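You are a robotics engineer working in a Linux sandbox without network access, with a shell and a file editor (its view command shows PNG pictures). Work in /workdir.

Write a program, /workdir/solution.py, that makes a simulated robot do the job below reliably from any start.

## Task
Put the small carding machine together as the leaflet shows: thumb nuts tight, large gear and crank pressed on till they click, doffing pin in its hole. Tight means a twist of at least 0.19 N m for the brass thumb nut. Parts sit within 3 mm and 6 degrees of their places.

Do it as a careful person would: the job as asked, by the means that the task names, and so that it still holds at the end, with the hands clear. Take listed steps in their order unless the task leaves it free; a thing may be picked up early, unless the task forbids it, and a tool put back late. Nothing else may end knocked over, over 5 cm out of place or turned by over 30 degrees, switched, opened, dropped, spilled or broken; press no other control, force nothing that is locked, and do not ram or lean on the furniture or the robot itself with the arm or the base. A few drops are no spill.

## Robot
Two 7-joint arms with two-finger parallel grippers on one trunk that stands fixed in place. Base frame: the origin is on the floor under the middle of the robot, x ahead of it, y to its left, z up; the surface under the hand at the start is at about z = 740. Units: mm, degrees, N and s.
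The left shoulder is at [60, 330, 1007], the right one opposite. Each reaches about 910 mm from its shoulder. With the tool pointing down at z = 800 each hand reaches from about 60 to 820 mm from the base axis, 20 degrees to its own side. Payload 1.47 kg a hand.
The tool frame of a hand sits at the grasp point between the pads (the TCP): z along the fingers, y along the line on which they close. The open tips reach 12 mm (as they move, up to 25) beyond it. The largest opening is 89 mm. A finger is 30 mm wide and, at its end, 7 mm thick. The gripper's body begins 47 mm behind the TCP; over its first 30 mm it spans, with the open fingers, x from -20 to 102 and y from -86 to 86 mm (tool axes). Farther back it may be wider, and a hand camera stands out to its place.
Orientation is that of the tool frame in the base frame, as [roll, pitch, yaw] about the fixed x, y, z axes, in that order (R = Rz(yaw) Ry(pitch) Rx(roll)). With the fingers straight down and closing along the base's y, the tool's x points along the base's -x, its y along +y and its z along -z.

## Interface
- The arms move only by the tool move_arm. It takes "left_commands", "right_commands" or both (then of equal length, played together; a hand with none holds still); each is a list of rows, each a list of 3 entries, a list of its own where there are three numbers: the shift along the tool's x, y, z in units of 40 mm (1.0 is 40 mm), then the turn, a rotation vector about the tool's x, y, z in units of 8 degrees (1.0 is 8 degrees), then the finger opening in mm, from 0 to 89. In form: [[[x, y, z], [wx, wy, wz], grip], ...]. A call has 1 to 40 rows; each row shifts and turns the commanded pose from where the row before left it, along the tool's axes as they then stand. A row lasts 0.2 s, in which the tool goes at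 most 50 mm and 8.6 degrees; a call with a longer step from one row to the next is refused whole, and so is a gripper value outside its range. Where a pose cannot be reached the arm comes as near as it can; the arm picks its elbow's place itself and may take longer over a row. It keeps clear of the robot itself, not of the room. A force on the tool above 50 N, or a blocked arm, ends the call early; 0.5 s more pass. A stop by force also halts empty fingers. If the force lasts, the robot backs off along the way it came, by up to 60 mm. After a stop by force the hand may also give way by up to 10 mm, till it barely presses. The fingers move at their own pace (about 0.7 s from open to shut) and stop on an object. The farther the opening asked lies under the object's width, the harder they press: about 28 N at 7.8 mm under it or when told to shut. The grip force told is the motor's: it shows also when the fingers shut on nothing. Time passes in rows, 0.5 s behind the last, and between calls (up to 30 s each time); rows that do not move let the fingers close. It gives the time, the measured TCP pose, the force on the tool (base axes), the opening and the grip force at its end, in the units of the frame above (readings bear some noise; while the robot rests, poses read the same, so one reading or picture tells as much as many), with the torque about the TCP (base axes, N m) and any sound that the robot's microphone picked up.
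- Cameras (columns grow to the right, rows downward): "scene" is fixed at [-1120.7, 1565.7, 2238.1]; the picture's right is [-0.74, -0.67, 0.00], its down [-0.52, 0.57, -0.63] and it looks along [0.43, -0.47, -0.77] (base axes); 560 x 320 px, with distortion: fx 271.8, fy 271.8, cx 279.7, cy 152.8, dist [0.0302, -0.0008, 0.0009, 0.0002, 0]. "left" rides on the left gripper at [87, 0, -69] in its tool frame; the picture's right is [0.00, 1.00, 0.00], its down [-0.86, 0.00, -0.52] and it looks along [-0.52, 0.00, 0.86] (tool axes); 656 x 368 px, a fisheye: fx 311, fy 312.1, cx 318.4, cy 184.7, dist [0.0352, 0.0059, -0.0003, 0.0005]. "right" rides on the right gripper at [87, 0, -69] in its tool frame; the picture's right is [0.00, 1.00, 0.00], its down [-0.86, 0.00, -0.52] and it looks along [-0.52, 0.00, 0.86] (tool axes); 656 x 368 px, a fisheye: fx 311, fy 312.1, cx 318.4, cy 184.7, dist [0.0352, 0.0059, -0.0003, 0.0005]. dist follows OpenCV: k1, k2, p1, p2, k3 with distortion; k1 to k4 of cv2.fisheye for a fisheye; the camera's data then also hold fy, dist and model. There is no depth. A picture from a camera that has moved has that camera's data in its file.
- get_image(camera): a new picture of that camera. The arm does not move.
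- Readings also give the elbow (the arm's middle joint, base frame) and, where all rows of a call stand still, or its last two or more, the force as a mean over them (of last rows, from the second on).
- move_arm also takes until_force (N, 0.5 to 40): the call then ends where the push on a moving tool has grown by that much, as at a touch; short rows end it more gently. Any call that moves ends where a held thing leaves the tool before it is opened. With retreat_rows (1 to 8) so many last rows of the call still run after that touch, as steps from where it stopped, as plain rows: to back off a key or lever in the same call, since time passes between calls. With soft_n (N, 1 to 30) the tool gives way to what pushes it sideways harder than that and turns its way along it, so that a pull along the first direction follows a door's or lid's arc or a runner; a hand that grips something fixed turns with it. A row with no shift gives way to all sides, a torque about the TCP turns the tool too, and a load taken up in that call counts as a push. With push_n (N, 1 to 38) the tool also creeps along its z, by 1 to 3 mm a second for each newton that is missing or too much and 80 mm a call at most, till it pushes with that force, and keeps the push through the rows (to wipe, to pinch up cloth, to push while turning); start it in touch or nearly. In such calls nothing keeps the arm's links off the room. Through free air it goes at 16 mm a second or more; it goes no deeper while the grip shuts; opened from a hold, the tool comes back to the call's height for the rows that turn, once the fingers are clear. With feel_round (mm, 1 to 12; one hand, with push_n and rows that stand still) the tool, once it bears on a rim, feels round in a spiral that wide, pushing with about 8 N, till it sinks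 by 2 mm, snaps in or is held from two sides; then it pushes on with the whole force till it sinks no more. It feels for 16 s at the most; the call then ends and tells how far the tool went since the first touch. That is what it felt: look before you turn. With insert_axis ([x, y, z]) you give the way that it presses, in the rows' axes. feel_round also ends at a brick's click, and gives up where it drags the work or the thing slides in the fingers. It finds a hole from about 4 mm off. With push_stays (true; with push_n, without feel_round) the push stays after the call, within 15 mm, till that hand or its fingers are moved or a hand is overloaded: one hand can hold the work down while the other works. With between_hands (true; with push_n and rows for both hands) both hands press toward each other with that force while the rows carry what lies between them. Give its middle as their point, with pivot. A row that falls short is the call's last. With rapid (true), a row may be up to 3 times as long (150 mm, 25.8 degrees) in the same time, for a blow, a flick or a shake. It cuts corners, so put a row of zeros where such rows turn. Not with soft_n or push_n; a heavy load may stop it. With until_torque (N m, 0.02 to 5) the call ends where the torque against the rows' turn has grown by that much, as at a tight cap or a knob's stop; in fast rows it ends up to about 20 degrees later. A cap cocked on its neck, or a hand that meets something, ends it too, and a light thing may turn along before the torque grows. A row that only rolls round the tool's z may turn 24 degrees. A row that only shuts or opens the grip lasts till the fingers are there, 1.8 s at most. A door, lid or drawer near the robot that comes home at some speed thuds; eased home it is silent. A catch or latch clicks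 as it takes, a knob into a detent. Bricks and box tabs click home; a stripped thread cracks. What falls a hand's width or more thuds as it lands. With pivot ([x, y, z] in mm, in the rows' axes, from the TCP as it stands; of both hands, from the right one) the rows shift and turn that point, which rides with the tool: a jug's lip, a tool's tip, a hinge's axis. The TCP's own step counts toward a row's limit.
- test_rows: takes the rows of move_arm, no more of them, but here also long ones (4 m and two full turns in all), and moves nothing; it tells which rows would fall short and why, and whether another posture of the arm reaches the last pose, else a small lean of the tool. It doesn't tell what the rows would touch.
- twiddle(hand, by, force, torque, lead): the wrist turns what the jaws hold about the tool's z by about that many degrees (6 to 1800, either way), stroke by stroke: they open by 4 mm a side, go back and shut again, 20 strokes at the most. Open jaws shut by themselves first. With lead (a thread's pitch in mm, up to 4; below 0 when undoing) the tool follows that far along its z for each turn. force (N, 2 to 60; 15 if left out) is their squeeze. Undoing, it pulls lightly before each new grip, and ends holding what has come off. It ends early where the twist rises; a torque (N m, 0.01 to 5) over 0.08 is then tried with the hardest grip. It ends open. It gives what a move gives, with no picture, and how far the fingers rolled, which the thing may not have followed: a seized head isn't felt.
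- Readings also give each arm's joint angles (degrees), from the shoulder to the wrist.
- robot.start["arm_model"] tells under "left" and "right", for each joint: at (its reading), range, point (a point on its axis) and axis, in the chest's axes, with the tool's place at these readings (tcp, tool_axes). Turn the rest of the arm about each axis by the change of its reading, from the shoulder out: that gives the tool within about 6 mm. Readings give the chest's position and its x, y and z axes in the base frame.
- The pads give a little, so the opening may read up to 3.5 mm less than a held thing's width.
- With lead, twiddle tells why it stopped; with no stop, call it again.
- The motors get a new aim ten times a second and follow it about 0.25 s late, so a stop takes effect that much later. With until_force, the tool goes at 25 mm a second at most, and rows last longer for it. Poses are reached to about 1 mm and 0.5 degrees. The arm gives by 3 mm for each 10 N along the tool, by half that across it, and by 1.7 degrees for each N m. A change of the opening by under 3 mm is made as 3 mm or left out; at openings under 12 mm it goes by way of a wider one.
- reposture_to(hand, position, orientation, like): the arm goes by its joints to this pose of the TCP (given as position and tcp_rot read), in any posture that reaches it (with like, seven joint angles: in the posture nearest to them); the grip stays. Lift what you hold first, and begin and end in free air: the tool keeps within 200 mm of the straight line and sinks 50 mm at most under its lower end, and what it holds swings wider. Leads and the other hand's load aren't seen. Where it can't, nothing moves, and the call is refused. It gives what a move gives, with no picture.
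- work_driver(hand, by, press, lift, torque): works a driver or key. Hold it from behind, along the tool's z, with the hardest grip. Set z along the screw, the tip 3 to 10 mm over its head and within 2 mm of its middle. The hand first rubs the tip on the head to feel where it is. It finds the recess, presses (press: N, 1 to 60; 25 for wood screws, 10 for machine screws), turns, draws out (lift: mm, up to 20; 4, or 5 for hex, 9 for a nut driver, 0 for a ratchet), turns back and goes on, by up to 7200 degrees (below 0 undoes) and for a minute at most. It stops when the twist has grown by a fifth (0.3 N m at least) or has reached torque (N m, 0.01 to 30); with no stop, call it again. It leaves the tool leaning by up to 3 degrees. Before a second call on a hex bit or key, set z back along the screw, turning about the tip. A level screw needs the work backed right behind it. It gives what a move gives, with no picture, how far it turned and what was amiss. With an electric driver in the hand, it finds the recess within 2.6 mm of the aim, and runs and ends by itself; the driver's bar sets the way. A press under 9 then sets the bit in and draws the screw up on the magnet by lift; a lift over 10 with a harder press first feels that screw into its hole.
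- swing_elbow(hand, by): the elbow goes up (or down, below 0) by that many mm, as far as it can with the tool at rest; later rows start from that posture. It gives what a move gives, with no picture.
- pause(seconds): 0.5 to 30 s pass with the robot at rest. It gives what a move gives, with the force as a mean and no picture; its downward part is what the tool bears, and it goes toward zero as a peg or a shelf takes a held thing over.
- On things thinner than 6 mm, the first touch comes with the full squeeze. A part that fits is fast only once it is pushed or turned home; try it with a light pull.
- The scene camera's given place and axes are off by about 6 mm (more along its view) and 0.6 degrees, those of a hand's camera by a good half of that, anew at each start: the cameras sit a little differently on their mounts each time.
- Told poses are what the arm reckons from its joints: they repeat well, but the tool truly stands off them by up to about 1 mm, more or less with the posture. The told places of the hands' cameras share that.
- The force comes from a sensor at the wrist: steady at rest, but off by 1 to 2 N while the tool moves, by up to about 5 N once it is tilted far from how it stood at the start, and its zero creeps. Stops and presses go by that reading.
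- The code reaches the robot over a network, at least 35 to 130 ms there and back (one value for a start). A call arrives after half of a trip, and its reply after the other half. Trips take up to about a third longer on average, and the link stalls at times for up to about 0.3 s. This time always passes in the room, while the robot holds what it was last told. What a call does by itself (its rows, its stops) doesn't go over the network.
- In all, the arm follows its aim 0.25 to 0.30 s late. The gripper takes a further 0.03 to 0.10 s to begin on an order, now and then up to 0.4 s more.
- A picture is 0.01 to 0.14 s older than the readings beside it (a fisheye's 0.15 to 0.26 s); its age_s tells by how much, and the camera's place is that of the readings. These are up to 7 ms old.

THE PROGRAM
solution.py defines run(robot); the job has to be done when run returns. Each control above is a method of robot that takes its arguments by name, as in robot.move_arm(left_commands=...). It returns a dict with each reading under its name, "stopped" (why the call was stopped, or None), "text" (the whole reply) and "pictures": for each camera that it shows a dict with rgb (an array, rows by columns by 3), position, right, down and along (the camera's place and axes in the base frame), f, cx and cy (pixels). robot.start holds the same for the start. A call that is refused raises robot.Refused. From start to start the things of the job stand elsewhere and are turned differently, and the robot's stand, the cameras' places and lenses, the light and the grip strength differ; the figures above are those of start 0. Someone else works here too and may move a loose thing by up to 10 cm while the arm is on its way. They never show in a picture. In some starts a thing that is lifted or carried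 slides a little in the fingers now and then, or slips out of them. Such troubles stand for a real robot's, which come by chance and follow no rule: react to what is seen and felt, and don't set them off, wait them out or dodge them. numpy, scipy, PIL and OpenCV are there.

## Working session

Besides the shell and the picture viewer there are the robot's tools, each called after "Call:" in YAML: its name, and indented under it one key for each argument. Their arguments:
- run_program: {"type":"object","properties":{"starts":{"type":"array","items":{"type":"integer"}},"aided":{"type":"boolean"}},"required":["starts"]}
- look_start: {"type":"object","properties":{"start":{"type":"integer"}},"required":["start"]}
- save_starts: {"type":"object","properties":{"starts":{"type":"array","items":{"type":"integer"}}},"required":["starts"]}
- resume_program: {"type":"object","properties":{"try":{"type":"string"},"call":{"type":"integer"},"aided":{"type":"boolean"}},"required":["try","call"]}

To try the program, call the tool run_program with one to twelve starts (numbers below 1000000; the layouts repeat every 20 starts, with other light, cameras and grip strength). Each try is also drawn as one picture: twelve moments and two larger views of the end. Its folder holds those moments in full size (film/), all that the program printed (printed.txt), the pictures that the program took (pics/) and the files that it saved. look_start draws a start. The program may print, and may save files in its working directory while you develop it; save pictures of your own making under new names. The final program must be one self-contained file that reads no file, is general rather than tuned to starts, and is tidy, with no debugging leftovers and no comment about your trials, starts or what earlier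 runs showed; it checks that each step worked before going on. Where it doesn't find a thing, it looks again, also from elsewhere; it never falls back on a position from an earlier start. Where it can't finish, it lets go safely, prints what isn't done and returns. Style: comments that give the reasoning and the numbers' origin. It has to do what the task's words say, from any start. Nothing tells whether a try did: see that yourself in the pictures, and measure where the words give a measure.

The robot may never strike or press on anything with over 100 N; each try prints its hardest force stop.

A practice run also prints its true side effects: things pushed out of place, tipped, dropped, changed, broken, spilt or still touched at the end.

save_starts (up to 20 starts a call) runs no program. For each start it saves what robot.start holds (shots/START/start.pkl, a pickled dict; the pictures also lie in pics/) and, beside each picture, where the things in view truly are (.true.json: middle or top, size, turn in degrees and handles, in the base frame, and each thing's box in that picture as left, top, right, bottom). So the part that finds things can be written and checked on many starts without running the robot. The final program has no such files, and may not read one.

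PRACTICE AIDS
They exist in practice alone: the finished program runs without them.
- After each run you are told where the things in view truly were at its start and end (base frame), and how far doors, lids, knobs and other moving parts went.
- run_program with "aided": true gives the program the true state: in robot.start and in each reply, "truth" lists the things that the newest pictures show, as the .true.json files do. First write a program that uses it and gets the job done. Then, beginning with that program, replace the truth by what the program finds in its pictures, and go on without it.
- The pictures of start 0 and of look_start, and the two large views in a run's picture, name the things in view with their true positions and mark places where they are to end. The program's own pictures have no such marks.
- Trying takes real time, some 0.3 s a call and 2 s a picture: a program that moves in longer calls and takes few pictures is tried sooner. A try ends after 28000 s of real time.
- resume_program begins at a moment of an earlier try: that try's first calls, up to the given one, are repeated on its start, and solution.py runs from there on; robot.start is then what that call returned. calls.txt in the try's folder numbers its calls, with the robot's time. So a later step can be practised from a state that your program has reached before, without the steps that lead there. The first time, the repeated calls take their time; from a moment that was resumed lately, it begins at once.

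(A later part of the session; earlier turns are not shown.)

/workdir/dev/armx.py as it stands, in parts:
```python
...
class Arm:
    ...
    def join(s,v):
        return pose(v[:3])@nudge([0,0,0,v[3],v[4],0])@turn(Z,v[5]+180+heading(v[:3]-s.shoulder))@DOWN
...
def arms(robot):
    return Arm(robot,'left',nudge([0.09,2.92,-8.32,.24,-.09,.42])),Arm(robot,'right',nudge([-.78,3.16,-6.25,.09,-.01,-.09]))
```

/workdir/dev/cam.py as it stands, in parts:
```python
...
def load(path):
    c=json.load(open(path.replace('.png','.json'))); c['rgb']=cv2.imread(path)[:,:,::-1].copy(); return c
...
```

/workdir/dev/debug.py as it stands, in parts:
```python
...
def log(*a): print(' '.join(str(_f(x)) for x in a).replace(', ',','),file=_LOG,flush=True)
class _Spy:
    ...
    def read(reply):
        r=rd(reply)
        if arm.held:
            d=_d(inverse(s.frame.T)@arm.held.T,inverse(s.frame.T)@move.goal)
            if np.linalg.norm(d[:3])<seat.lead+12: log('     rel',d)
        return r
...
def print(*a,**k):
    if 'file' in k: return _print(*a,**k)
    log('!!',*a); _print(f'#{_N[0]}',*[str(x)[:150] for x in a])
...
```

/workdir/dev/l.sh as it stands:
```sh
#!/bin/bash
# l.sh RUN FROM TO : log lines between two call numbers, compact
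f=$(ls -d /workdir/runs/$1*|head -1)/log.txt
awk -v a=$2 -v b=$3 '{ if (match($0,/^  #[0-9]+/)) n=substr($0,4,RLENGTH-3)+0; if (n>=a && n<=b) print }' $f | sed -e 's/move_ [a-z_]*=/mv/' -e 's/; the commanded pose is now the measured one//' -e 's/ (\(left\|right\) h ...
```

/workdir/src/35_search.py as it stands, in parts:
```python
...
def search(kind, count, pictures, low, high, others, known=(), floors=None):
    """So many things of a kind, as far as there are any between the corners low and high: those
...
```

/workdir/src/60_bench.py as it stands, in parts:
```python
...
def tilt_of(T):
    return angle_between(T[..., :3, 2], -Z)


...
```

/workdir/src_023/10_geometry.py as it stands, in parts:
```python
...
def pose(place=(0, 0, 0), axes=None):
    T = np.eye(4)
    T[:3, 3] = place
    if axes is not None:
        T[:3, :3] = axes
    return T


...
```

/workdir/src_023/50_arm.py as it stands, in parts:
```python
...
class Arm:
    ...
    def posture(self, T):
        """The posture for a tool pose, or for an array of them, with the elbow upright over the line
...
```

Call:
run_program:
  starts: [100,101,102,103,104,105,106,107,108,109,110,111]

```text
start 100: the program ran to its end; ended at 927 s after 415 calls; force stops 0; side effects: none; picture: runs/024_start100/film.png
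truly, at the start (base frame, mm): carder frame middle [530.0, -68.0, 792.0], turned -17.0 degrees; bronze bearing block middle [461.0, 321.0, 757.0], turned -90.0 degrees; bronze bearing block middle [416.0, 260.0, 757.0], turned -90.0 degrees; bronze bearing block middle [406.0, 320.0, 757.0], turned -90.0 degrees; bronze bearing block middle [362.0, 215.0, 757.0], turned -90.0 degrees; white feed pan middle [601.0, 245.0, 767.0], turned -90.0 degrees; small toothed roller middle [541.0, -279.0, 767.0], turned -80.0 degrees; large toothed drum middle [555.0, -404.0, 800.0], turned -80.0 degrees; dark cap rail middle [521.0, 420.0, 759.0], turned 0.0 degrees; black brush post middle [481.0, 281.0, 795.0], turned -90.0 degrees; dark cap rail middle [521.0, 376.0, 759.0], turned 0.0 degrees; black brush post middle [482.0, 245.0, 795.0], turned -90.0 degrees; small orange gear middle [431.0, -433.0, 755.0], turned 179.0 degrees; small packing brush middle [578.0, 330.0, 760.0], turned -90.0 degrees; red doffing pin middle [483.0, 207.0, 805.0], turned -90.0 degrees; brass thumb nut middle [353.0, 417.0, 755.0], turned -90.0 degrees
truly, at the end (base frame, mm): carder frame middle [488.0, 62.0, 792.0], turned -1.0 degrees; bronze bearing block middle [547.0, 1.0, 813.0], turned 179.0 degrees; bronze bearing block middle [470.0, 123.0, 813.0], turned -1.0 degrees; bronze bearing block middle [468.0, 2.0, 813.0], turned 179.0 degrees; bronze bearing block middle [549.0, 122.0, 813.0], turned -1.0 degrees; white feed pan middle [392.0, 63.0, 811.0], turned -1.0 degrees; small toothed roller middle [541.0, -279.0, 768.0], turned -80.0 degrees; large toothed drum middle [570.0, -66.0, 830.0], turned -146.0 degrees; dark cap rail middle [521.0, 420.0, 759.0], turned 0.0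 degrees; black brush post middle [481.0, 281.0, 795.0], turned -90.0 degrees; dark cap rail middle [521.0, 376.0, 759.0], turned 0.0 degrees; black brush post middle [482.0, 245.0, 795.0], turned -90.0 degrees; small orange gear middle [431.0, -433.0, 755.0], turned 179.0 degrees; small packing brush middle [578.0, 330.0, 760.0], turned -90.0 degrees; red doffing pin middle [483.0, 207.0, 805.0], turned -90.0 degrees; brass thumb nut middle [353.0, 417.0, 755.0], turned -90.0 degrees
#121 Trying again, as the frame is not where it was.
#240 Trying again, as the drum has shifted in the fingers.
#261 Trying again, as the drum is gone.
#313 Trying again, as no drum was found.
#365 Trying again, as no drum was found.
#415 STOPPED at step 6 no drum was found

start 101: the program ran to its end; ended at 50 s after 25 calls; force stops 0; side effects: none; picture: runs/024_start101/film.png
truly, at the start (base frame, mm): carder frame middle [516.0, 101.0, 792.0], turned 49.0 degrees; bronze bearing block middle [502.0, 420.0, 757.0], turned -90.0 degrees; bronze bearing block middle [465.0, 337.0, 757.0], turned -144.0 degrees; bronze bearing block middle [447.0, 420.0, 757.0], turned -90.0 degrees; bronze bearing block middle [402.0, 315.0, 757.0], turned -90.0 degrees; white feed pan middle [641.0, 344.0, 767.0], turned -90.0 degrees; small toothed roller middle [618.0, -210.0, 767.0], turned -96.0 degrees; large toothed drum middle [598.0, -333.0, 800.0], turned -96.0 degrees; dark cap rail middle [562.0, 519.0, 759.0], turned 0.0 degrees; black brush post middle [522.0, 380.0, 795.0], turned -90.0 degrees; dark cap rail middle [562.0, 475.0, 759.0], turned 0.0 degrees; black brush post middle [522.0, 344.0, 795.0], turned -90.0 degrees; small orange gear middle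 [473.0, -302.0, 755.0], turned 178.0 degrees; small packing brush middle [619.0, 429.0, 760.0], turned -90.0 degrees; red doffing pin middle [524.0, 306.0, 805.0], turned -90.0 degrees; brass thumb nut middle [403.0, 558.0, 751.0], turned -174.0 degrees
truly, at the end (base frame, mm): carder frame middle [516.0, 101.0, 792.0], turned 49.0 degrees; bronze bearing block middle [502.0, 420.0, 757.0], turned -90.0 degrees; bronze bearing block middle [465.0, 337.0, 757.0], turned -144.0 degrees; bronze bearing block middle [447.0, 420.0, 757.0], turned -90.0 degrees; bronze bearing block middle [402.0, 315.0, 757.0], turned -90.0 degrees; white feed pan middle [641.0, 344.0, 767.0], turned -90.0 degrees; small toothed roller middle [618.0, -210.0, 767.0], turned -96.0 degrees; large toothed drum middle [598.0, -333.0, 800.0], turned -96.0 degrees; dark cap rail middle [562.0, 519.0, 759.0], turned 0.0 degrees; black brush post middle [522.0, 380.0, 795.0], turned -90.0 degrees; dark cap rail middle [562.0, 475.0, 759.0], turned 0.0 degrees; black brush post middle [522.0, 344.0, 795.0], turned -90.0 degrees; small orange gear middle [473.0, -302.0, 755.0], turned 178.0 degrees; small packing brush middle [619.0, 429.0, 760.0], turned -90.0 degrees; red doffing pin middle [524.0, 306.0, 805.0], turned -90.0 degrees; brass thumb nut middle [403.0, 558.0, 751.0], turned -174.0 degrees
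#25 STOPPED at step 0 the right arm did not get through: stopped in row 12 (right hand): the arm was blocked (forearm on something outside); the commanded pose is now the m

start 102: the program ran to its end; ended at 1813 s after 632 calls; force stops 0; side effects: none; picture: runs/024_start102/film.png
truly, at the start (base frame, mm): carder frame middle [554.0, 4.0, 792.0], turned -34.0 degrees; bronze bearing block middle [499.0, 344.0, 757.0], turned -88.0 degrees; bronze bearing block middle [474.0, 243.0, 757.0], turned 3.0 degrees; bronze bearing block middle [444.0, 342.0, 757.0], turned -88.0 degrees; bronze bearing block middle [403.0, 235.0, 757.0], turned -88.0 degrees; white feed pan middle [640.0, 273.0, 767.0], turned -88.0 degrees; small toothed roller middle [606.0, -252.0, 767.0], turned -83.0 degrees; large toothed drum middle [613.0, -377.0, 800.0], turned -83.0 degrees; dark cap rail middle [555.0, 445.0, 759.0], turned 2.0 degrees; black brush post middle [520.0, 305.0, 795.0], turned -88.0 degrees; dark cap rail middle [557.0, 401.0, 759.0], turned 2.0 degrees; black brush post middle [522.0, 269.0, 795.0], turned -88.0 degrees; small orange gear middle [482.0, -404.0, 755.0], turned -123.0 degrees; small packing brush middle [615.0, 357.0, 760.0], turned -88.0 degrees; red doffing pin middle [525.0, 231.0, 805.0], turned -88.0 degrees; brass thumb nut middle [387.0, 437.0, 755.0], turned -88.0 degrees
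truly, at the end (base frame, mm): carder frame middle [517.0, 93.0, 792.0], turned -4.0 degrees; bronze bearing block middle [573.0, 28.0, 813.0], turned 176.0 degrees; bronze bearing block middle [502.0, 156.0, 813.0], turned -4.0 degrees; bronze bearing block middle [494.0, 33.0, 813.0], turned 176.0 degrees; white feed pan middle [421.0, 99.0, 811.0], turned -4.0 degrees; small toothed roller middle [497.0, 88.0, 818.0], turned -4.0 degrees; large toothed drum middle [576.0, 75.0, 818.0], turned -4.0 degrees; dark cap rail middle [533.0, 31.0, 830.0], turned -4.0 degrees; black brush post middle [581.0, 151.0, 861.0], turned -92.0 degrees; dark cap rail middle [541.0, 154.0, 830.0], turned -4.0 degrees; black brush post middle [572.0, 29.0, 861.0], turned 103.0 degrees; small orange gear middle [571.0, 6.0, 818.0], turned 176.0 degrees; small packing brush middle [577.0, 90.0, 887.0], turned 176.0 degrees; red doffing pin middle [378.0, 164.0, 828.0], turned -92.0 degrees; brass thumb nut middle [653.0, 23.0, 845.0], turned 91.0 degrees; brass thumb nut middle [422.0, 161.0, 845.0], turned -102.0 degrees
#104 Trying again, as the block is not where it was.
#263 Trying again, as the frame is not where it was.
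#631 done 21

start 103: the program ran to its end; ended at 1942 s after 653 calls; force stops 0; side effects: none; picture: runs/024_start103/film.png
truly, at the start (base frame, mm): carder frame middle [434.0, 1.0, 792.0], turned -162.0 degrees; bronze bearing block middle [402.0, 320.0, 757.0], turned -90.0 degrees; bronze bearing block middle [382.0, 272.0, 757.0], turned 23.0 degrees; bronze bearing block middle [347.0, 320.0, 757.0], turned -90.0 degrees; bronze bearing block middle [302.0, 215.0, 757.0], turned -90.0 degrees; white feed pan middle [541.0, 244.0, 767.0], turned -90.0 degrees; small toothed roller middle [521.0, -218.0, 767.0], turned -93.0 degrees; large toothed drum middle [507.0, -342.0, 800.0], turned -93.0 degrees; dark cap rail middle [533.0, 455.0, 746.0], turned 0.0 degrees; black brush post middle [422.0, 280.0, 795.0], turned -90.0 degrees; dark cap rail middle [528.0, 386.0, 758.0], turned 7.0 degrees; black brush post middle [422.0, 244.0, 795.0], turned -90.0 degrees; small orange gear middle [371.0, -360.0, 755.0], turned -93.0 degrees; small packing brush middle [519.0, 329.0, 760.0], turned -90.0 degrees; red doffing pin middle [424.0, 206.0, 805.0], turned -90.0 degrees; brass thumb nut middle [278.0, 416.0, 755.0], turned -107.0 degrees
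truly, at the end (base frame, mm): carder frame middle [441.0, 71.0, 792.0], turned 5.0 degrees; bronze bearing block middle [416.0, 131.0, 813.0], turned 5.0 degrees; bronze bearing block middle [427.0, 9.0, 813.0], turned -175.0 degrees; white feed pan middle [345.0, 62.0, 811.0], turned 5.0 degrees; small toothed roller middle [422.0, 63.0, 818.0], turned 5.0 degrees; large toothed drum middle [501.0, 62.0, 818.0], turned 5.0 degrees; dark cap rail middle [456.0, 134.0, 830.0], turned 5.0 degrees; black brush post middle [515.0, 206.0, 757.0], turned -31.0 degrees; dark cap rail middle [466.0, 12.0, 830.0], turned 5.0 degrees; black brush post middle [506.0, 16.0, 861.0], turned -85.0 degrees; small orange gear middle [507.0, -6.0, 818.0], turned 5.0 degrees; small packing brush middle [519.0, 329.0, 760.0], turned -90.0 degrees; red doffing pin middle [424.0, 206.0, 805.0], turned -90.0 degrees; brass thumb nut middle [575.0, 145.0, 845.0], turned 81.0 degrees; brass thumb nut middle [337.0, 124.0, 845.0], turned -33.0 degrees; brass thumb nut middle [585.0, 23.0, 845.0], turned 110.0 degrees
#162 Trying again, as the block has left the fingers.
#279 Trying again, as no way was found to grip the rail.
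#417 Trying again, as the nut is not where it was.
#506 Trying again, as the frame is not where it was.
#621 Trying again, as the left arm did not get through: stopped in row 18 (left hand): the held thing left the tool; the commanded pose is now the measured
#637 Trying again, as no way was found to grip the post.
#645 Trying again, as no way was found to grip the post.
#653 STOPPED at step 18 no way was found to grip the post

start 104: the program ran to its end; ended at 1931 s after 681 calls; force stops 0; side effects: none; picture: runs/024_start104/film.png
truly, at the start (base frame, mm): carder frame middle [533.0, -184.0, 792.0], turned 7.0 degrees; bronze bearing block middle [528.0, 218.0, 757.0], turned -169.0 degrees; bronze bearing block middle [497.0, 103.0, 757.0], turned -31.0 degrees; bronze bearing block middle [476.0, 197.0, 757.0], turned -86.0 degrees; bronze bearing block middle [477.0, 154.0, 757.0], turned -180.0 degrees; white feed pan middle [675.0, 134.0, 767.0], turned -86.0 degrees; small toothed roller middle [643.0, -434.0, 767.0], turned -94.0 degrees; large toothed drum middle [626.0, -558.0, 800.0], turned -94.0 degrees; dark cap rail middle [584.0, 304.0, 759.0], turned 4.0 degrees; black brush post middle [553.0, 162.0, 795.0], turned -86.0 degrees; dark cap rail middle [605.0, 271.0, 759.0], turned -177.0 degrees; black brush post middle [556.0, 126.0, 795.0], turned -86.0 degrees; small orange gear middle [490.0, -572.0, 755.0], turned -94.0 degrees; small packing brush middle [647.0, 218.0, 760.0], turned -86.0 degrees; red doffing pin middle [560.0, 89.0, 805.0], turned -86.0 degrees; brass thumb nut middle [399.0, 296.0, 755.0], turned 45.0 degrees
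truly, at the end (base frame, mm): carder frame middle [515.0, -63.0, 792.0], turned -5.0 degrees; bronze bearing block middle [501.0, -1.0, 813.0], turned 175.0 degrees; bronze bearing block middle [490.0, -123.0, 813.0], turned -5.0 degrees; bronze bearing block middle [569.0, -130.0, 813.0], turned -5.0 degrees; white feed pan middle [418.0, -56.0, 811.0], turned -5.0 degrees; small toothed roller middle [495.0, -69.0, 818.0], turned -5.0 degrees; large toothed drum middle [573.0, -83.0, 818.0], turned -5.0 degrees; dark cap rail middle [531.0, -125.0, 830.0], turned -5.0 degrees; black brush post middle [580.0, -7.0, 861.0], turned -165.0 degrees; dark cap rail middle [541.0, -4.0, 830.0], turned 175.0 degrees; black brush post middle [570.0, -129.0, 861.0], turned -82.0 degrees; small orange gear middle [568.0, -151.0, 818.0], turned 176.0 degrees; small packing brush middle [574.0, -68.0, 887.0], turned 176.0 degrees; red doffing pin middle [377.0, 9.0, 828.0], turned -91.0 degrees; brass thumb nut middle [411.0, -116.0, 845.0], turned 165.0 degrees; brass thumb nut middle [421.0, 5.0, 845.0], turned -100.0 degrees
#121 Trying again, as the block does not sit right.
#148 Trying again, as the block does not sit right.
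#299 Trying again, as the right arm did not get through: stopped in row 38 (right hand): the held thing left the tool; the commanded pose is now the measur
#679 done 21

start 105: the program ran to its end; ended at 46 s after 24 calls; force stops 0; side effects: none; picture: runs/024_start105/film.png
truly, at the start (base frame, mm): carder frame middle [527.0, 85.0, 792.0], turned -89.0 degrees; bronze bearing block middle [407.0, 312.0, 757.0], turned 23.0 degrees; bronze bearing block middle [407.0, 360.0, 757.0], turned -90.0 degrees; bronze bearing block middle [397.0, 420.0, 757.0], turned -90.0 degrees; bronze bearing block middle [355.0, 357.0, 757.0], turned 9.0 degrees; white feed pan middle [591.0, 344.0, 767.0], turned -90.0 degrees; small toothed roller middle [558.0, -180.0, 767.0], turned -79.0 degrees; large toothed drum middle [574.0, -304.0, 800.0], turned -79.0 degrees; dark cap rail middle [524.0, 528.0, 759.0], turned -6.0 degrees; black brush post middle [472.0, 380.0, 795.0], turned -90.0 degrees; dark cap rail middle [512.0, 475.0, 759.0], turned 0.0 degrees; black brush post middle [472.0, 344.0, 795.0], turned -90.0 degrees; small orange gear middle [447.0, -354.0, 755.0], turned -79.0 degrees; small packing brush middle [569.0, 429.0, 760.0], turned -90.0 degrees; red doffing pin middle [474.0, 306.0, 805.0], turned -90.0 degrees; brass thumb nut middle [437.0, 418.0, 755.0], turned 87.0 degrees
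truly, at the end (base frame, mm): carder frame middle [527.0, 85.0, 792.0], turned -89.0 degrees; bronze bearing block middle [407.0, 312.0, 757.0], turned 23.0 degrees; bronze bearing block middle [407.0, 360.0, 757.0], turned -90.0 degrees; bronze bearing block middle [397.0, 420.0, 757.0], turned -90.0 degrees; bronze bearing block middle [355.0, 357.0, 757.0], turned 9.0 degrees; white feed pan middle [591.0, 344.0, 767.0], turned -90.0 degrees; small toothed roller middle [558.0, -180.0, 767.0], turned -79.0 degrees; large toothed drum middle [574.0, -304.0, 800.0], turned -79.0 degrees; dark cap rail middle [524.0, 528.0, 759.0], turned -6.0 degrees; black brush post middle [472.0, 380.0, 795.0], turned -90.0 degrees; dark cap rail middle [512.0, 475.0, 759.0], turned 0.0 degrees; black brush post middle [472.0, 344.0, 795.0], turned -90.0 degrees; small orange gear middle [447.0, -354.0, 755.0], turned -79.0 degrees; small packing brush middle [569.0, 429.0, 760.0], turned -90.0 degrees; red doffing pin middle [474.0, 306.0, 805.0], turned -90.0 degrees; brass thumb nut middle [437.0, 418.0, 755.0], turned 87.0 degrees
#24 STOPPED at step 0 the right arm did not get through: stopped in row 11 (right hand): the arm was blocked (forearm on something outside); the commanded pose is now the m

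start 106: the program ran to its end; ended at 215 s after 89 calls; force stops 0; side effects: none; picture: runs/024_start106/film.png
truly, at the start (base frame, mm): carder frame middle [495.0, -63.0, 792.0], turned -179.0 degrees; bronze bearing block middle [453.0, 284.0, 757.0], turned -91.0 degrees; bronze bearing block middle [434.0, 201.0, 757.0], turned 78.0 degrees; bronze bearing block middle [402.0, 258.0, 757.0], turned -50.0 degrees; bronze bearing block middle [351.0, 181.0, 757.0], turned -91.0 degrees; white feed pan middle [590.0, 205.0, 767.0], turned -91.0 degrees; small toothed roller middle [582.0, -335.0, 767.0], turned -107.0 degrees; large toothed drum middle [538.0, -452.0, 800.0], turned -107.0 degrees; dark cap rail middle [584.0, 376.0, 758.0], turned 179.0 degrees; black brush post middle [472.0, 244.0, 795.0], turned -91.0 degrees; dark cap rail middle [514.0, 338.0, 759.0], turned -1.0 degrees; black brush post middle [471.0, 208.0, 795.0], turned -91.0 degrees; small orange gear middle [384.0, -450.0, 755.0], turned 89.0 degrees; small packing brush middle [570.0, 290.0, 760.0], turned -91.0 degrees; red doffing pin middle [472.0, 170.0, 805.0], turned -91.0 degrees; brass thumb nut middle [347.0, 383.0, 755.0], turned -91.0 degrees
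truly, at the end (base frame, mm): carder frame middle [495.0, -63.0, 792.0], turned -179.0 degrees; bronze bearing block middle [453.0, 284.0, 757.0], turned -91.0 degrees; bronze bearing block middle [434.0, 201.0, 757.0], turned 78.0 degrees; bronze bearing block middle [402.0, 258.0, 757.0], turned -50.0 degrees; bronze bearing block middle [351.0, 181.0, 757.0], turned -91.0 degrees; white feed pan middle [590.0, 205.0, 767.0], turned -91.0 degrees; small toothed roller middle [582.0, -335.0, 767.0], turned -107.0 degrees; large toothed drum middle [538.0, -452.0, 800.0], turned -107.0 degrees; dark cap rail middle [584.0, 376.0, 758.0], turned 179.0 degrees; black brush post middle [472.0, 244.0, 795.0], turned -91.0 degrees; dark cap rail middle [514.0, 338.0, 759.0], turned -1.0 degrees; black brush post middle [471.0, 208.0, 795.0], turned -91.0 degrees; small orange gear middle [384.0, -450.0, 755.0], turned 89.0 degrees; small packing brush middle [570.0, 290.0, 760.0], turned -91.0 degrees; red doffing pin middle [472.0, 170.0, 805.0], turned -91.0 degrees; brass thumb nut middle [347.0, 383.0, 755.0], turned -91.0 degrees
#59 Trying again, as the frame is not where it was.
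#70 Trying again, as no way for the right arm.
#80 Trying again, as no way for the right arm.
#89 STOPPED at step 0 no way for the right arm

start 107: the program ran to its end; ended at 1841 s after 640 calls; force stops 0; side effects: none; picture: runs/024_start107/film.png
truly, at the start (base frame, mm): carder frame middle [482.0, 30.0, 792.0], turned -27.0 degrees; bronze bearing block middle [446.0, 354.0, 757.0], turned -90.0 degrees; bronze bearing block middle [400.0, 294.0, 757.0], turned -90.0 degrees; bronze bearing block middle [389.0, 366.0, 757.0], turned 52.0 degrees; bronze bearing block middle [418.0, 243.0, 757.0], turned 1.0 degrees; white feed pan middle [584.0, 278.0, 767.0], turned -90.0 degrees; small toothed roller middle [539.0, -302.0, 767.0], turned -92.0 degrees; large toothed drum middle [526.0, -427.0, 800.0], turned -92.0 degrees; dark cap rail middle [506.0, 453.0, 759.0], turned 0.0 degrees; black brush post middle [466.0, 314.0, 795.0], turned -90.0 degrees; dark cap rail middle [506.0, 409.0, 759.0], turned 0.0 degrees; black brush post middle [465.0, 278.0, 795.0], turned -90.0 degrees; small orange gear middle [401.0, -413.0, 755.0], turned 178.0 degrees; small packing brush middle [563.0, 363.0, 760.0], turned -90.0 degrees; red doffing pin middle [467.0, 240.0, 805.0], turned -90.0 degrees; brass thumb nut middle [338.0, 451.0, 755.0], turned -90.0 degrees
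truly, at the end (base frame, mm): carder frame middle [481.0, 63.0, 792.0], turned 2.0 degrees; bronze bearing block middle [543.0, 4.0, 813.0], turned -178.0 degrees; bronze bearing block middle [460.0, 123.0, 813.0], turned -178.0 degrees; bronze bearing block middle [464.0, 1.0, 813.0], turned 2.0 degrees; white feed pan middle [385.0, 59.0, 813.0], turned 2.0 degrees; small toothed roller middle [462.0, 55.0, 818.0], turned 1.0 degrees; large toothed drum middle [541.0, 50.0, 818.0], turned 1.0 degrees; dark cap rail middle [500.0, 124.0, 830.0], turned 2.0 degrees; black brush post middle [540.0, 126.0, 861.0], turned -89.0 degrees; dark cap rail middle [504.0, 2.0, 830.0], turned 2.0 degrees; black brush post middle [543.0, 4.0, 861.0], turned 106.0 degrees; small orange gear middle [543.0, -19.0, 818.0], turned -179.0 degrees; small packing brush middle [541.0, 65.0, 887.0], turned -178.0 degrees; red doffing pin middle [336.0, 119.0, 828.0], turned -89.0 degrees; brass thumb nut middle [623.0, 7.0, 845.0], turned 153.0 degrees; brass thumb nut middle [619.0, 129.0, 845.0], turned -55.0 degrees
#304 Trying again, as the fingers did not close on the nut.
#355 Trying again, as the left arm did not get through: stopped in row 8 (left hand): the held thing left the tool; the commanded pose is now the measured 
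#639 done 21

start 108: the program ran to its end; ended at 52 s after 25 calls; force stops 0; side effects: none; picture: runs/024_start108/film.png
truly, at the start (base frame, mm): carder frame middle [463.0, 39.0, 792.0], turned -88.0 degrees; bronze bearing block middle [414.0, 390.0, 757.0], turned -89.0 degrees; bronze bearing block middle [369.0, 330.0, 757.0], turned -89.0 degrees; bronze bearing block middle [359.0, 390.0, 757.0], turned -89.0 degrees; bronze bearing block middle [315.0, 284.0, 757.0], turned -89.0 degrees; white feed pan middle [553.0, 316.0, 767.0], turned -89.0 degrees; small toothed roller middle [520.0, -231.0, 767.0], turned -89.0 degrees; large toothed drum middle [515.0, -356.0, 800.0], turned -89.0 degrees; dark cap rail middle [510.0, 483.0, 759.0], turned 3.0 degrees; black brush post middle [434.0, 350.0, 795.0], turned -89.0 degrees; dark cap rail middle [473.0, 446.0, 759.0], turned 1.0 degrees; black brush post middle [434.0, 314.0, 795.0], turned -89.0 degrees; small orange gear middle [378.0, -403.0, 755.0], turned -101.0 degrees; small packing brush middle [530.0, 400.0, 760.0], turned -89.0 degrees; red doffing pin middle [437.0, 276.0, 805.0], turned -89.0 degrees; brass thumb nut middle [348.0, 501.0, 755.0], turned 23.0 degrees
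truly, at the end (base frame, mm): carder frame middle [463.0, 39.0, 792.0], turned -88.0 degrees; bronze bearing block middle [414.0, 390.0, 757.0], turned -89.0 degrees; bronze bearing block middle [369.0, 330.0, 757.0], turned -89.0 degrees; bronze bearing block middle [359.0, 390.0, 757.0], turned -89.0 degrees; bronze bearing block middle [315.0, 284.0, 757.0], turned -89.0 degrees; white feed pan middle [553.0, 316.0, 767.0], turned -89.0 degrees; small toothed roller middle [520.0, -231.0, 767.0], turned -89.0 degrees; large toothed drum middle [515.0, -356.0, 800.0], turned -89.0 degrees; dark cap rail middle [510.0, 483.0, 759.0], turned 3.0 degrees; black brush post middle [434.0, 350.0, 795.0], turned -89.0 degrees; dark cap rail middle [473.0, 446.0, 759.0], turned 1.0 degrees; black brush post middle [434.0, 314.0, 795.0], turned -89.0 degrees; small orange gear middle [378.0, -403.0, 755.0], turned -101.0 degrees; small packing brush middle [530.0, 400.0, 760.0], turned -89.0 degrees; red doffing pin middle [437.0, 276.0, 805.0], turned -89.0 degrees; brass thumb nut middle [348.0, 501.0, 755.0], turned 23.0 degrees
#25 STOPPED at step 0 the right arm did not get through: stopped in row 3 (right hand): the arm was blocked; the commanded pose is now the measured one

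start 109: the program ran to its end; ended at 324 s after 166 calls; force stops 0; side effects: none; picture: runs/024_start109/film.png
truly, at the start (base frame, mm): carder frame middle [604.0, -133.0, 792.0], turned -24.0 degrees; bronze bearing block middle [552.0, 220.0, 757.0], turned -90.0 degrees; bronze bearing block middle [508.0, 126.0, 757.0], turned 163.0 degrees; bronze bearing block middle [497.0, 220.0, 757.0], turned -90.0 degrees; bronze bearing block middle [451.0, 145.0, 757.0], turned -173.0 degrees; white feed pan middle [691.0, 144.0, 767.0], turned -90.0 degrees; small toothed roller middle [660.0, -404.0, 767.0], turned -90.0 degrees; large toothed drum middle [652.0, -529.0, 800.0], turned -90.0 degrees; dark cap rail middle [612.0, 319.0, 759.0], turned 0.0 degrees; black brush post middle [572.0, 180.0, 795.0], turned -90.0 degrees; dark cap rail middle [612.0, 275.0, 759.0], turned 0.0 degrees; black brush post middle [572.0, 144.0, 795.0], turned -90.0 degrees; small orange gear middle [508.0, -543.0, 755.0], turned 53.0 degrees; small packing brush middle [669.0, 229.0, 760.0], turned -90.0 degrees; red doffing pin middle [574.0, 106.0, 805.0], turned -90.0 degrees; brass thumb nut middle [444.0, 317.0, 755.0], turned -90.0 degrees
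truly, at the end (base frame, mm): carder frame middle [544.0, -33.0, 792.0], turned -5.0 degrees; bronze bearing block middle [599.0, -99.0, 813.0], turned 175.0 degrees; bronze bearing block middle [508.0, 126.0, 757.0], turned 163.0 degrees; bronze bearing block middle [520.0, -92.0, 813.0], turned -5.0 degrees; bronze bearing block middle [610.0, 22.0, 813.0], turned 175.0 degrees; white feed pan middle [691.0, 144.0, 767.0], turned -90.0 degrees; small toothed roller middle [660.0, -404.0, 767.0], turned -90.0 degrees; large toothed drum middle [652.0, -529.0, 800.0], turned -90.0 degrees; dark cap rail middle [612.0, 319.0, 759.0], turned 0.0 degrees; black brush post middle [572.0, 180.0, 795.0], turned -90.0 degrees; dark cap rail middle [612.0, 275.0, 759.0], turned 0.0 degrees; black brush post middle [572.0, 144.0, 795.0], turned -90.0 degrees; small orange gear middle [508.0, -543.0, 755.0], turned 53.0 degrees; small packing brush middle [669.0, 229.0, 760.0], turned -90.0 degrees; red doffing pin middle [574.0, 106.0, 805.0], turned -90.0 degrees; brass thumb nut middle [444.0, 317.0, 755.0], turned -90.0 degrees
#144 Trying again, as the block is not where it was.
#155 Trying again, as the block is not where it was.
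#166 STOPPED at step 4 the block is not where it was

start 110: the program ran to its end; ended at 52 s after 25 calls; force stops 0; side effects: none; picture: runs/024_start110/film.png
truly, at the start (base frame, mm): carder frame middle [506.0, -7.0, 792.0], turned -170.0 degrees; bronze bearing block middle [452.0, 370.0, 757.0], turned -90.0 degrees; bronze bearing block middle [407.0, 310.0, 757.0], turned -90.0 degrees; bronze bearing block middle [397.0, 370.0, 757.0], turned -90.0 degrees; bronze bearing block middle [352.0, 265.0, 757.0], turned -90.0 degrees; white feed pan middle [591.0, 294.0, 767.0], turned -90.0 degrees; small toothed roller middle [577.0, -258.0, 767.0], turned -95.0 degrees; large toothed drum middle [559.0, -381.0, 800.0], turned -95.0 degrees; dark cap rail middle [534.0, 457.0, 759.0], turned 20.0 degrees; black brush post middle [472.0, 330.0, 795.0], turned -90.0 degrees; dark cap rail middle [280.0, 268.0, 746.0], turned 91.0 degrees; black brush post middle [472.0, 294.0, 795.0], turned -90.0 degrees; small orange gear middle [416.0, -350.0, 755.0], turned 87.0 degrees; small packing brush middle [569.0, 379.0, 760.0], turned -90.0 degrees; red doffing pin middle [474.0, 256.0, 805.0], turned -90.0 degrees; brass thumb nut middle [325.0, 509.0, 751.0], turned 42.0 degrees
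truly, at the end (base frame, mm): carder frame middle [506.0, -7.0, 792.0], turned -170.0 degrees; bronze bearing block middle [452.0, 370.0, 757.0], turned -90.0 degrees; bronze bearing block middle [407.0, 310.0, 757.0], turned -90.0 degrees; bronze bearing block middle [397.0, 370.0, 757.0], turned -90.0 degrees; bronze bearing block middle [352.0, 265.0, 757.0], turned -90.0 degrees; white feed pan middle [591.0, 294.0, 767.0], turned -90.0 degrees; small toothed roller middle [577.0, -258.0, 767.0], turned -95.0 degrees; large toothed drum middle [559.0, -381.0, 800.0], turned -95.0 degrees; dark cap rail middle [534.0, 457.0, 759.0], turned 20.0 degrees; black brush post middle [472.0, 330.0, 795.0], turned -90.0 degrees; dark cap rail middle [280.0, 268.0, 746.0], turned 91.0 degrees; black brush post middle [472.0, 294.0, 795.0], turned -90.0 degrees; small orange gear middle [416.0, -350.0, 755.0], turned 87.0 degrees; small packing brush middle [569.0, 379.0, 760.0], turned -90.0 degrees; red doffing pin middle [474.0, 256.0, 805.0], turned -90.0 degrees; brass thumb nut middle [325.0, 509.0, 751.0], turned 42.0 degrees
#25 STOPPED at step 0 the right arm did not get through: stopped in row 3 (right hand): the arm was blocked (forearm on something outside); the commanded pose is now the me

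start 111: the program ran to its end; ended at 51 s after 25 calls; force stops 0; side effects: none; picture: runs/024_start111/film.png
truly, at the start (base frame, mm): carder frame middle [483.0, 39.0, 792.0], turned -45.0 degrees; bronze bearing block middle [452.0, 370.0, 757.0], turned -90.0 degrees; bronze bearing block middle [342.0, 321.0, 757.0], turned 76.0 degrees; bronze bearing block middle [395.0, 352.0, 757.0], turned -123.0 degrees; bronze bearing block middle [352.0, 265.0, 757.0], turned -90.0 degrees; white feed pan middle [591.0, 294.0, 767.0], turned -90.0 degrees; small toothed roller middle [545.0, -212.0, 767.0], turned -91.0 degrees; large toothed drum middle [536.0, -337.0, 800.0], turned -91.0 degrees; dark cap rail middle [503.0, 499.0, 758.0], turned -8.0 degrees; black brush post middle [472.0, 330.0, 795.0], turned -90.0 degrees; dark cap rail middle [512.0, 425.0, 759.0], turned 0.0 degrees; black brush post middle [472.0, 294.0, 795.0], turned -90.0 degrees; small orange gear middle [397.0, -382.0, 755.0], turned 82.0 degrees; small packing brush middle [569.0, 379.0, 760.0], turned -90.0 degrees; red doffing pin middle [474.0, 256.0, 805.0], turned -90.0 degrees; brass thumb nut middle [344.0, 467.0, 755.0], turned -90.0 degrees
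truly, at the end (base frame, mm): carder frame middle [483.0, 39.0, 792.0], turned -45.0 degrees; bronze bearing block middle [452.0, 370.0, 757.0], turned -90.0 degrees; bronze bearing block middle [342.0, 321.0, 757.0], turned 76.0 degrees; bronze bearing block middle [395.0, 352.0, 757.0], turned -123.0 degrees; bronze bearing block middle [352.0, 265.0, 757.0], turned -90.0 degrees; white feed pan middle [591.0, 294.0, 767.0], turned -90.0 degrees; small toothed roller middle [545.0, -212.0, 767.0], turned -91.0 degrees; large toothed drum middle [536.0, -337.0, 800.0], turned -91.0 degrees; dark cap rail middle [503.0, 499.0, 758.0], turned -8.0 degrees; black brush post middle [472.0, 330.0, 795.0], turned -90.0 degrees; dark cap rail middle [512.0, 425.0, 759.0], turned 0.0 degrees; black brush post middle [472.0, 294.0, 795.0], turned -90.0 degrees; small orange gear middle [397.0, -382.0, 755.0], turned 82.0 degrees; small packing brush middle [569.0, 379.0, 760.0], turned -90.0 degrees; red doffing pin middle [474.0, 256.0, 805.0], turned -90.0 degrees; brass thumb nut middle [344.0, 467.0, 755.0], turned -90.0 degrees
#25 STOPPED at step 0 the right arm did not get through: stopped in row 2 (right hand): the arm was blocked (forearm on something outside); the commanded pose is now the me
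```

```bash
cd /workdir; for s in 101 105 108 110 111; do echo $s; W=200 dev/l.sh 024_start$s 15 26 1 | grep -v image | sed -e 's/ F \[[^]]*\] M \[[^]]*\] w [0-9.]* [0-9.]*//' | cut -c1-170; done; echo 102; W=200 dev/l.sh 024_start102 15 28 1 | grep -v image | sed -e 's/ F \[[^]]*\] M \[[^]]*\] w [0-9.]* [0-9.]*//' | cut -c1-170; python3 - <<'E'
import pickle
print([(i,round(pickle.load(open(f'tmp/full{i}.pkl','rb'))['room']['low'][1])) for i in range(20)])
E
```

```text
101
  #15 t33 r mv19 [379.3,-249.4,1130.2] [-179.9,0,135.2] q [33,-28,-13,116,-6,92,-114] ely -391
  #17 t36 r mv7 [480.3,-130.7,1129.9] [179.9,-0.2,89.9] q [31,-1,-5,92,0,90,-64] ely -311
  #19 t39 r mv13 [620.2,-240.7,1130.1] [179.7,0.2,-0.1] q [20,24,-16,60,6,98,6] ely -288
  #21 t42 r mv13 [479.7,-329.9,1129.5] [-179.7,0.2,-90] q [27,-12,-24,101,-4,89,94] ely -354
  #23 t45 r mv7 [379.7,-300.2,1129.9] [180,0,-135.3] q [21,-29,-11,117,-5,92,146] ely -374
  #25 t50 r mv19 [369.3,-317,1127.4] [179.3,-0.5,-58.1] q [33,-34,-20,118,-12,94,74] ely -411 the right forearm leant on something,up to 72 N hardest press
!! STOPPED at step 0 the right arm did not get through: stopped in row 12: the arm was blocked (forearm on something outside)
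105
  #16 t34 r mv7 [480.5,-130.5,1129.3] [-179.5,0,90.2] q [31,-1,-6,91,0,90,-65] ely -310
  #18 t37 r mv13 [619,-240.4,1130.3] [-179.8,-0.2,-0.2] q [20,23,-17,61,7,97,6] ely -289
  #20 t41 r mv13 [479.9,-329.6,1130.8] [179.9,-0.1,-90] q [27,-11,-24,101,-4,90,94] ely -353
  #22 t43 r mv7 [379.8,-300.6,1129.3] [-179.8,-0.1,-135] q [20,-29,-10,117,-5,92,146] ely -371
  #24 t46 r mv19 [369.6,-316.8,1129.7] [180,-0.3,-64.7] q [32,-34,-19,118,-11,94,80] ely -409 the right forearm leant on something,up to 21 N STOP 11: the arm was 
!! STOPPED at step 0 the right arm did not get through: stopped in row 11: the arm was blocked (forearm on something outside)
108
  #16 t34 r mv7 [480.8,-130.9,1129.7] [-180,-0.4,89.7] q [32,-1,-6,92,0,89,-64] ely -311
  #18 t37 r mv13 [619.5,-239.4,1130.5] [180,0.1,0.2] q [21,23,-18,60,7,98,5] ely -287
  #20 t41 r mv13 [479.5,-329.5,1130.7] [-179.6,-0.3,-89.9] q [24,-11,-20,101,-4,89,94] ely -350
  #22 t43 r mv7 [380.9,-300.1,1130.1] [-179.9,-0.1,-135.1] q [20,-29,-10,117,-5,92,146] ely -371
  #24 t48 r mv19 [359.5,-329.8,1130.2] [-179.9,0.1,0] q [54,-43,-32,118,-21,99,26] ely -480 the right forearm leant on something,up to 25 N
  #25 t52 r mv5 [351.4,-336.4,1147.2] [179.9,0.1,0.2] q [49,-41,-29,116,-19,101,23] ely -467 the right forearm leant on something,up to 28 N STOP 3: the arm w
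!! STOPPED at step 0 the right arm did not get through: stopped in row 3: the arm was blocked
110
  #16 t34 r mv7 [480.4,-129.8,1130] [-179.9,0.2,89.7] q [31,-1,-5,91,0,90,-64] ely -310
  #18 t37 r mv13 [620.5,-240.3,1129.6] [-179.7,0,0.1] q [20,23,-16,60,7,97,6] ely -289
  #20 t41 r mv13 [480,-329.8,1129.8] [179.9,-0.1,-90.1] q [27,-11,-23,101,-4,89,94] ely -353
  #22 t43 r mv7 [379.3,-300.5,1130.1] [-179.8,0.3,-135.1] q [21,-30,-11,117,-5,92,146] ely -375
  #24 t47 r mv19 [360.5,-329.2,1130.2] [-179.9,0.2,0.3] q [54,-42,-32,118,-21,99,25] ely -480 the right forearm leant on something,up to 24 N
  #25 t52 r mv5 [350.7,-335.3,1147.7] [179.8,0.2,0.7] q [49,-41,-29,116,-19,101,22] ely -467 the right forearm leant on something,up to 36 N hardest press of 
!! STOPPED at step 0 the right arm did not get through: stopped in row 3: the arm was blocked (forearm on something outside)
111
  #16 t34 r mv7 [480,-129.4,1128.9] [-179.8,0.2,90.2] q [31,-1,-6,91,0,90,-64] ely -310
  #18 t37 r mv13 [620,-241.2,1130.1] [-179.9,0,-0.2] q [20,23,-17,60,7,97,6] ely -289
  #20 t41 r mv13 [479.8,-330,1129.9] [179.9,-0.2,-90] q [28,-11,-24,101,-5,89,94] ely -353
  #22 t43 r mv7 [380.1,-300.1,1129.3] [-179.7,0.2,-134.9] q [20,-30,-10,117,-5,92,146] ely -372
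  #24 t47 r mv19 [359.5,-329.2,1130.1] [-179.9,0,-0.2] q [54,-43,-32,119,-21,99,26] ely -480 the right forearm leant on something,up to 22 N
  #25 t51 r mv5 [355.8,-332.3,1136.9] [179.9,0.3,-0.2] q [54,-43,-31,117,-21,100,26] ely -479 the right forearm leant on something,up to 33 N STOP 2: the
!! STOPPED at step 0 the right arm did not get through: stopped in row 2: the arm was blocked (forearm on something outside)
102
  #16 t33 r mv7 [480.1,-130,1130.1] [179.9,0,90] q [32,-1,-7,92,0,90,-64] ely -311
  #18 t36 r mv13 [619.6,-239.9,1129.6] [-179.9,0.1,0] q [21,23,-18,60,7,98,5] ely -287
  #20 t40 r mv13 [480.4,-330.2,1129.7] [179.9,-0.2,-89.8] q [24,-11,-21,101,-4,89,93] ely -349
  #22 t42 r mv7 [380.3,-299.4,1129.7] [-179.9,0.2,-134.9] q [20,-30,-10,117,-5,92,146] ely -373
  #24 t46 r mv19 [359.8,-329.5,1129.7] [-179.7,0.2,-0.4] q [53,-42,-32,118,-21,99,26] ely -478
  #25 t51 r mv5 [299.4,-379.2,1250] [179.9,-0.2,0] q [52,-42,-26,96,-21,121,21] ely -472
  #26 t54 l mv13 [551.8,4.6,1009.2] [-179.7,0,90] q [54,25,-28,79,12,78,116] ely 208
  #28 t57 l mv10 [500.8,381.3,951.2] [179.7,-0.3,89.9] q [37,-6,-42,124,-5,60,87] ely 352
[(0, -625), (1, -525), (2, -625), (3, -620), (4, -775), (5, -530), (6, -670), (7, -625), (8, -575), (9, -720), (10, -575), (11, -575), (12, -720), (13, -670), (14, -630), (15, -575), (16, -725), (17, -525), (18, -725), (19, -525)]
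```

```bash
cd /workdir && cat > tmp/el.py <<'E'
exec(open('dev/lib.py').read())
import re,glob,types
st=pickle.load(open('shots/0/start.pkl','rb')); rb=types.SimpleNamespace(start=st); arms={'l':Arm(rb,'left'),'r':Arm(rb,'right')}
pat=re.compile(r'#(\d+) t(\d+) (\w) (\w+) (.*?)\[([-\d.,]+)\] \[([-\d.,]+)\] F.* q \[([-\d,]+)\] ely (-?\d+)')
def rows(run):
    for l in open(glob.glob(f'runs/{run}*')[0]+'/log.txt'):
        m=pat.search(l)
        if m:
            p,r,q=(np.array(eval(m.group(k)),float) for k in(6,7,8))
            yield int(m.group(1)),int(m.group(2)),m.group(3),m.group(4),pose(p,Rotation.from_euler('xyz',r,degrees=True).as_matrix()),q,int(m.group(9)),l
if __name__=='__main__':
  for run in sys.argv[1:]:
    prev=None; out=[]
    for n,t,s,name,T,q,ey,l in rows(run):
        if s!='r': continue
        P=arms[s].posture(T)
        if (ey<-395 and (prev is None or abs(prev[1]-ey)>8)) or name in('swing','repos'): out.append(f'#{n} {name[:2]} {T[:3,3].round().astype(int).tolist()} t{tilt_of(T):.0f} q3 {prev[0][2] if prev else 0:.0f}>{q[2]:.0f} q7 {prev[0][6] if prev else 0:.0f}>{q[6]:.0f} ely {prev[1] if prev else 0}>{ey} model {P.elbow[1]:.0f} dt{t-tl}')
        prev=q,ey; tl=t
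    print(run,len(out)); print('\n'.join(out))
E
sed -i 's/prev=None; out=\[\]/prev=None; out=[]; tl=0/' tmp/el.py; python3 tmp/el.py 024_start107 | cut -c1-120 | head -70; python3 -c "
import pickle;print(pickle.load(open('shots/0/start.pkl','rb'))['arm_model']['right'])" | cut -c1-1200
```

```text
024_start107 14
#2 re [400, -301, 1130] t0 q3 0>0 q7 0>5 ely 0>-336 model -336 dt7
#24 mo [360, -330, 1130] t0 q3 -10>-32 q7 146>26 ely -371>-480 model -330 dt4
#25 mo [300, -380, 1250] t0 q3 -32>-27 q7 26>20 ely -480>-469 model -307 dt5
#43 sw [434, -404, 948] t0 q3 -36>-17 q7 89>83 ely -384>-350 model -324 dt1
#49 mo [395, -344, 950] t0 q3 -19>-30 q7 -79>-129 ely -364>-406 model -326 dt3
#197 sw [481, 52, 950] t0 q3 51>8 q7 100>87 ely -285>-238 model -231 dt1
#200 sw [483, 50, 950] t0 q3 31>31 q7 -77>-77 ely -262>-262 model -231 dt1
#220 sw [542, 38, 966] t0 q3 32>18 q7 -25>-29 ely -257>-241 model -220 dt1
#444 sw [481, 51, 950] t0 q3 42>28 q7 -74>-78 ely -275>-258 model -232 dt1
#458 mo [546, -117, 820] t85 q3 4>21 q7 -45>-88 ely -336>-405 model -346 dt14
#464 mo [553, -102, 824] t85 q3 24>22 q7 -87>-86 ely -383>-399 model -338 dt2
#514 mo [327, -422, 887] t0 q3 -8>-38 q7 34>-12 ely -274>-413 model -294 dt4
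#515 sw [327, -422, 887] t0 q3 -38>-7 q7 -12>-31 ely -413>-312 model -294 dt2
#552 mo [299, -380, 1251] t0 q3 -17>-22 q7 31>12 ely -237>-431 model -308 dt22
{'at': [82.77, -28.53, -48.78, 119.41, -21.41, 80.93, -138.78], 'range': [[-175.0, 175.0], [-116.0, 118.0], [-175.0, 175.0], [-3.0, 181.0], [-175.0, 175.0], [-95.0, 178.0], [-175.0, 175.0]], 'point': [[60.0, -330.0, 0.0], [60.0, -330.0, 0.0], [42.4, -468.8, 257.4], [85.4, -443.7, 273.9], [367.0, -234.6, 291.4], [367.0, -234.6, 291.4], [424.3, -184.6, 194.4]], 'axis': [[0.0, 0.0, 1.0], [-0.992, 0.1259, 0.0], [-0.0601, -0.4739, 0.8785], [-0.5706, 0.7385, 0.3593], [0.743, 0.6505, -0.1572], [-0.6589, 0.7522, -0.0013], [0.0012, -0.0007, -1.0]], 'slides': [False, False, False, False, False, False, False], 'tcp': [424.4, -184.7, 44.6], 'tool_axes': [[-1.0, 0.0002, -0.0012], [0.0002, 1.0, -0.0007], [0.0012, -0.0007, -1.0]]}
```

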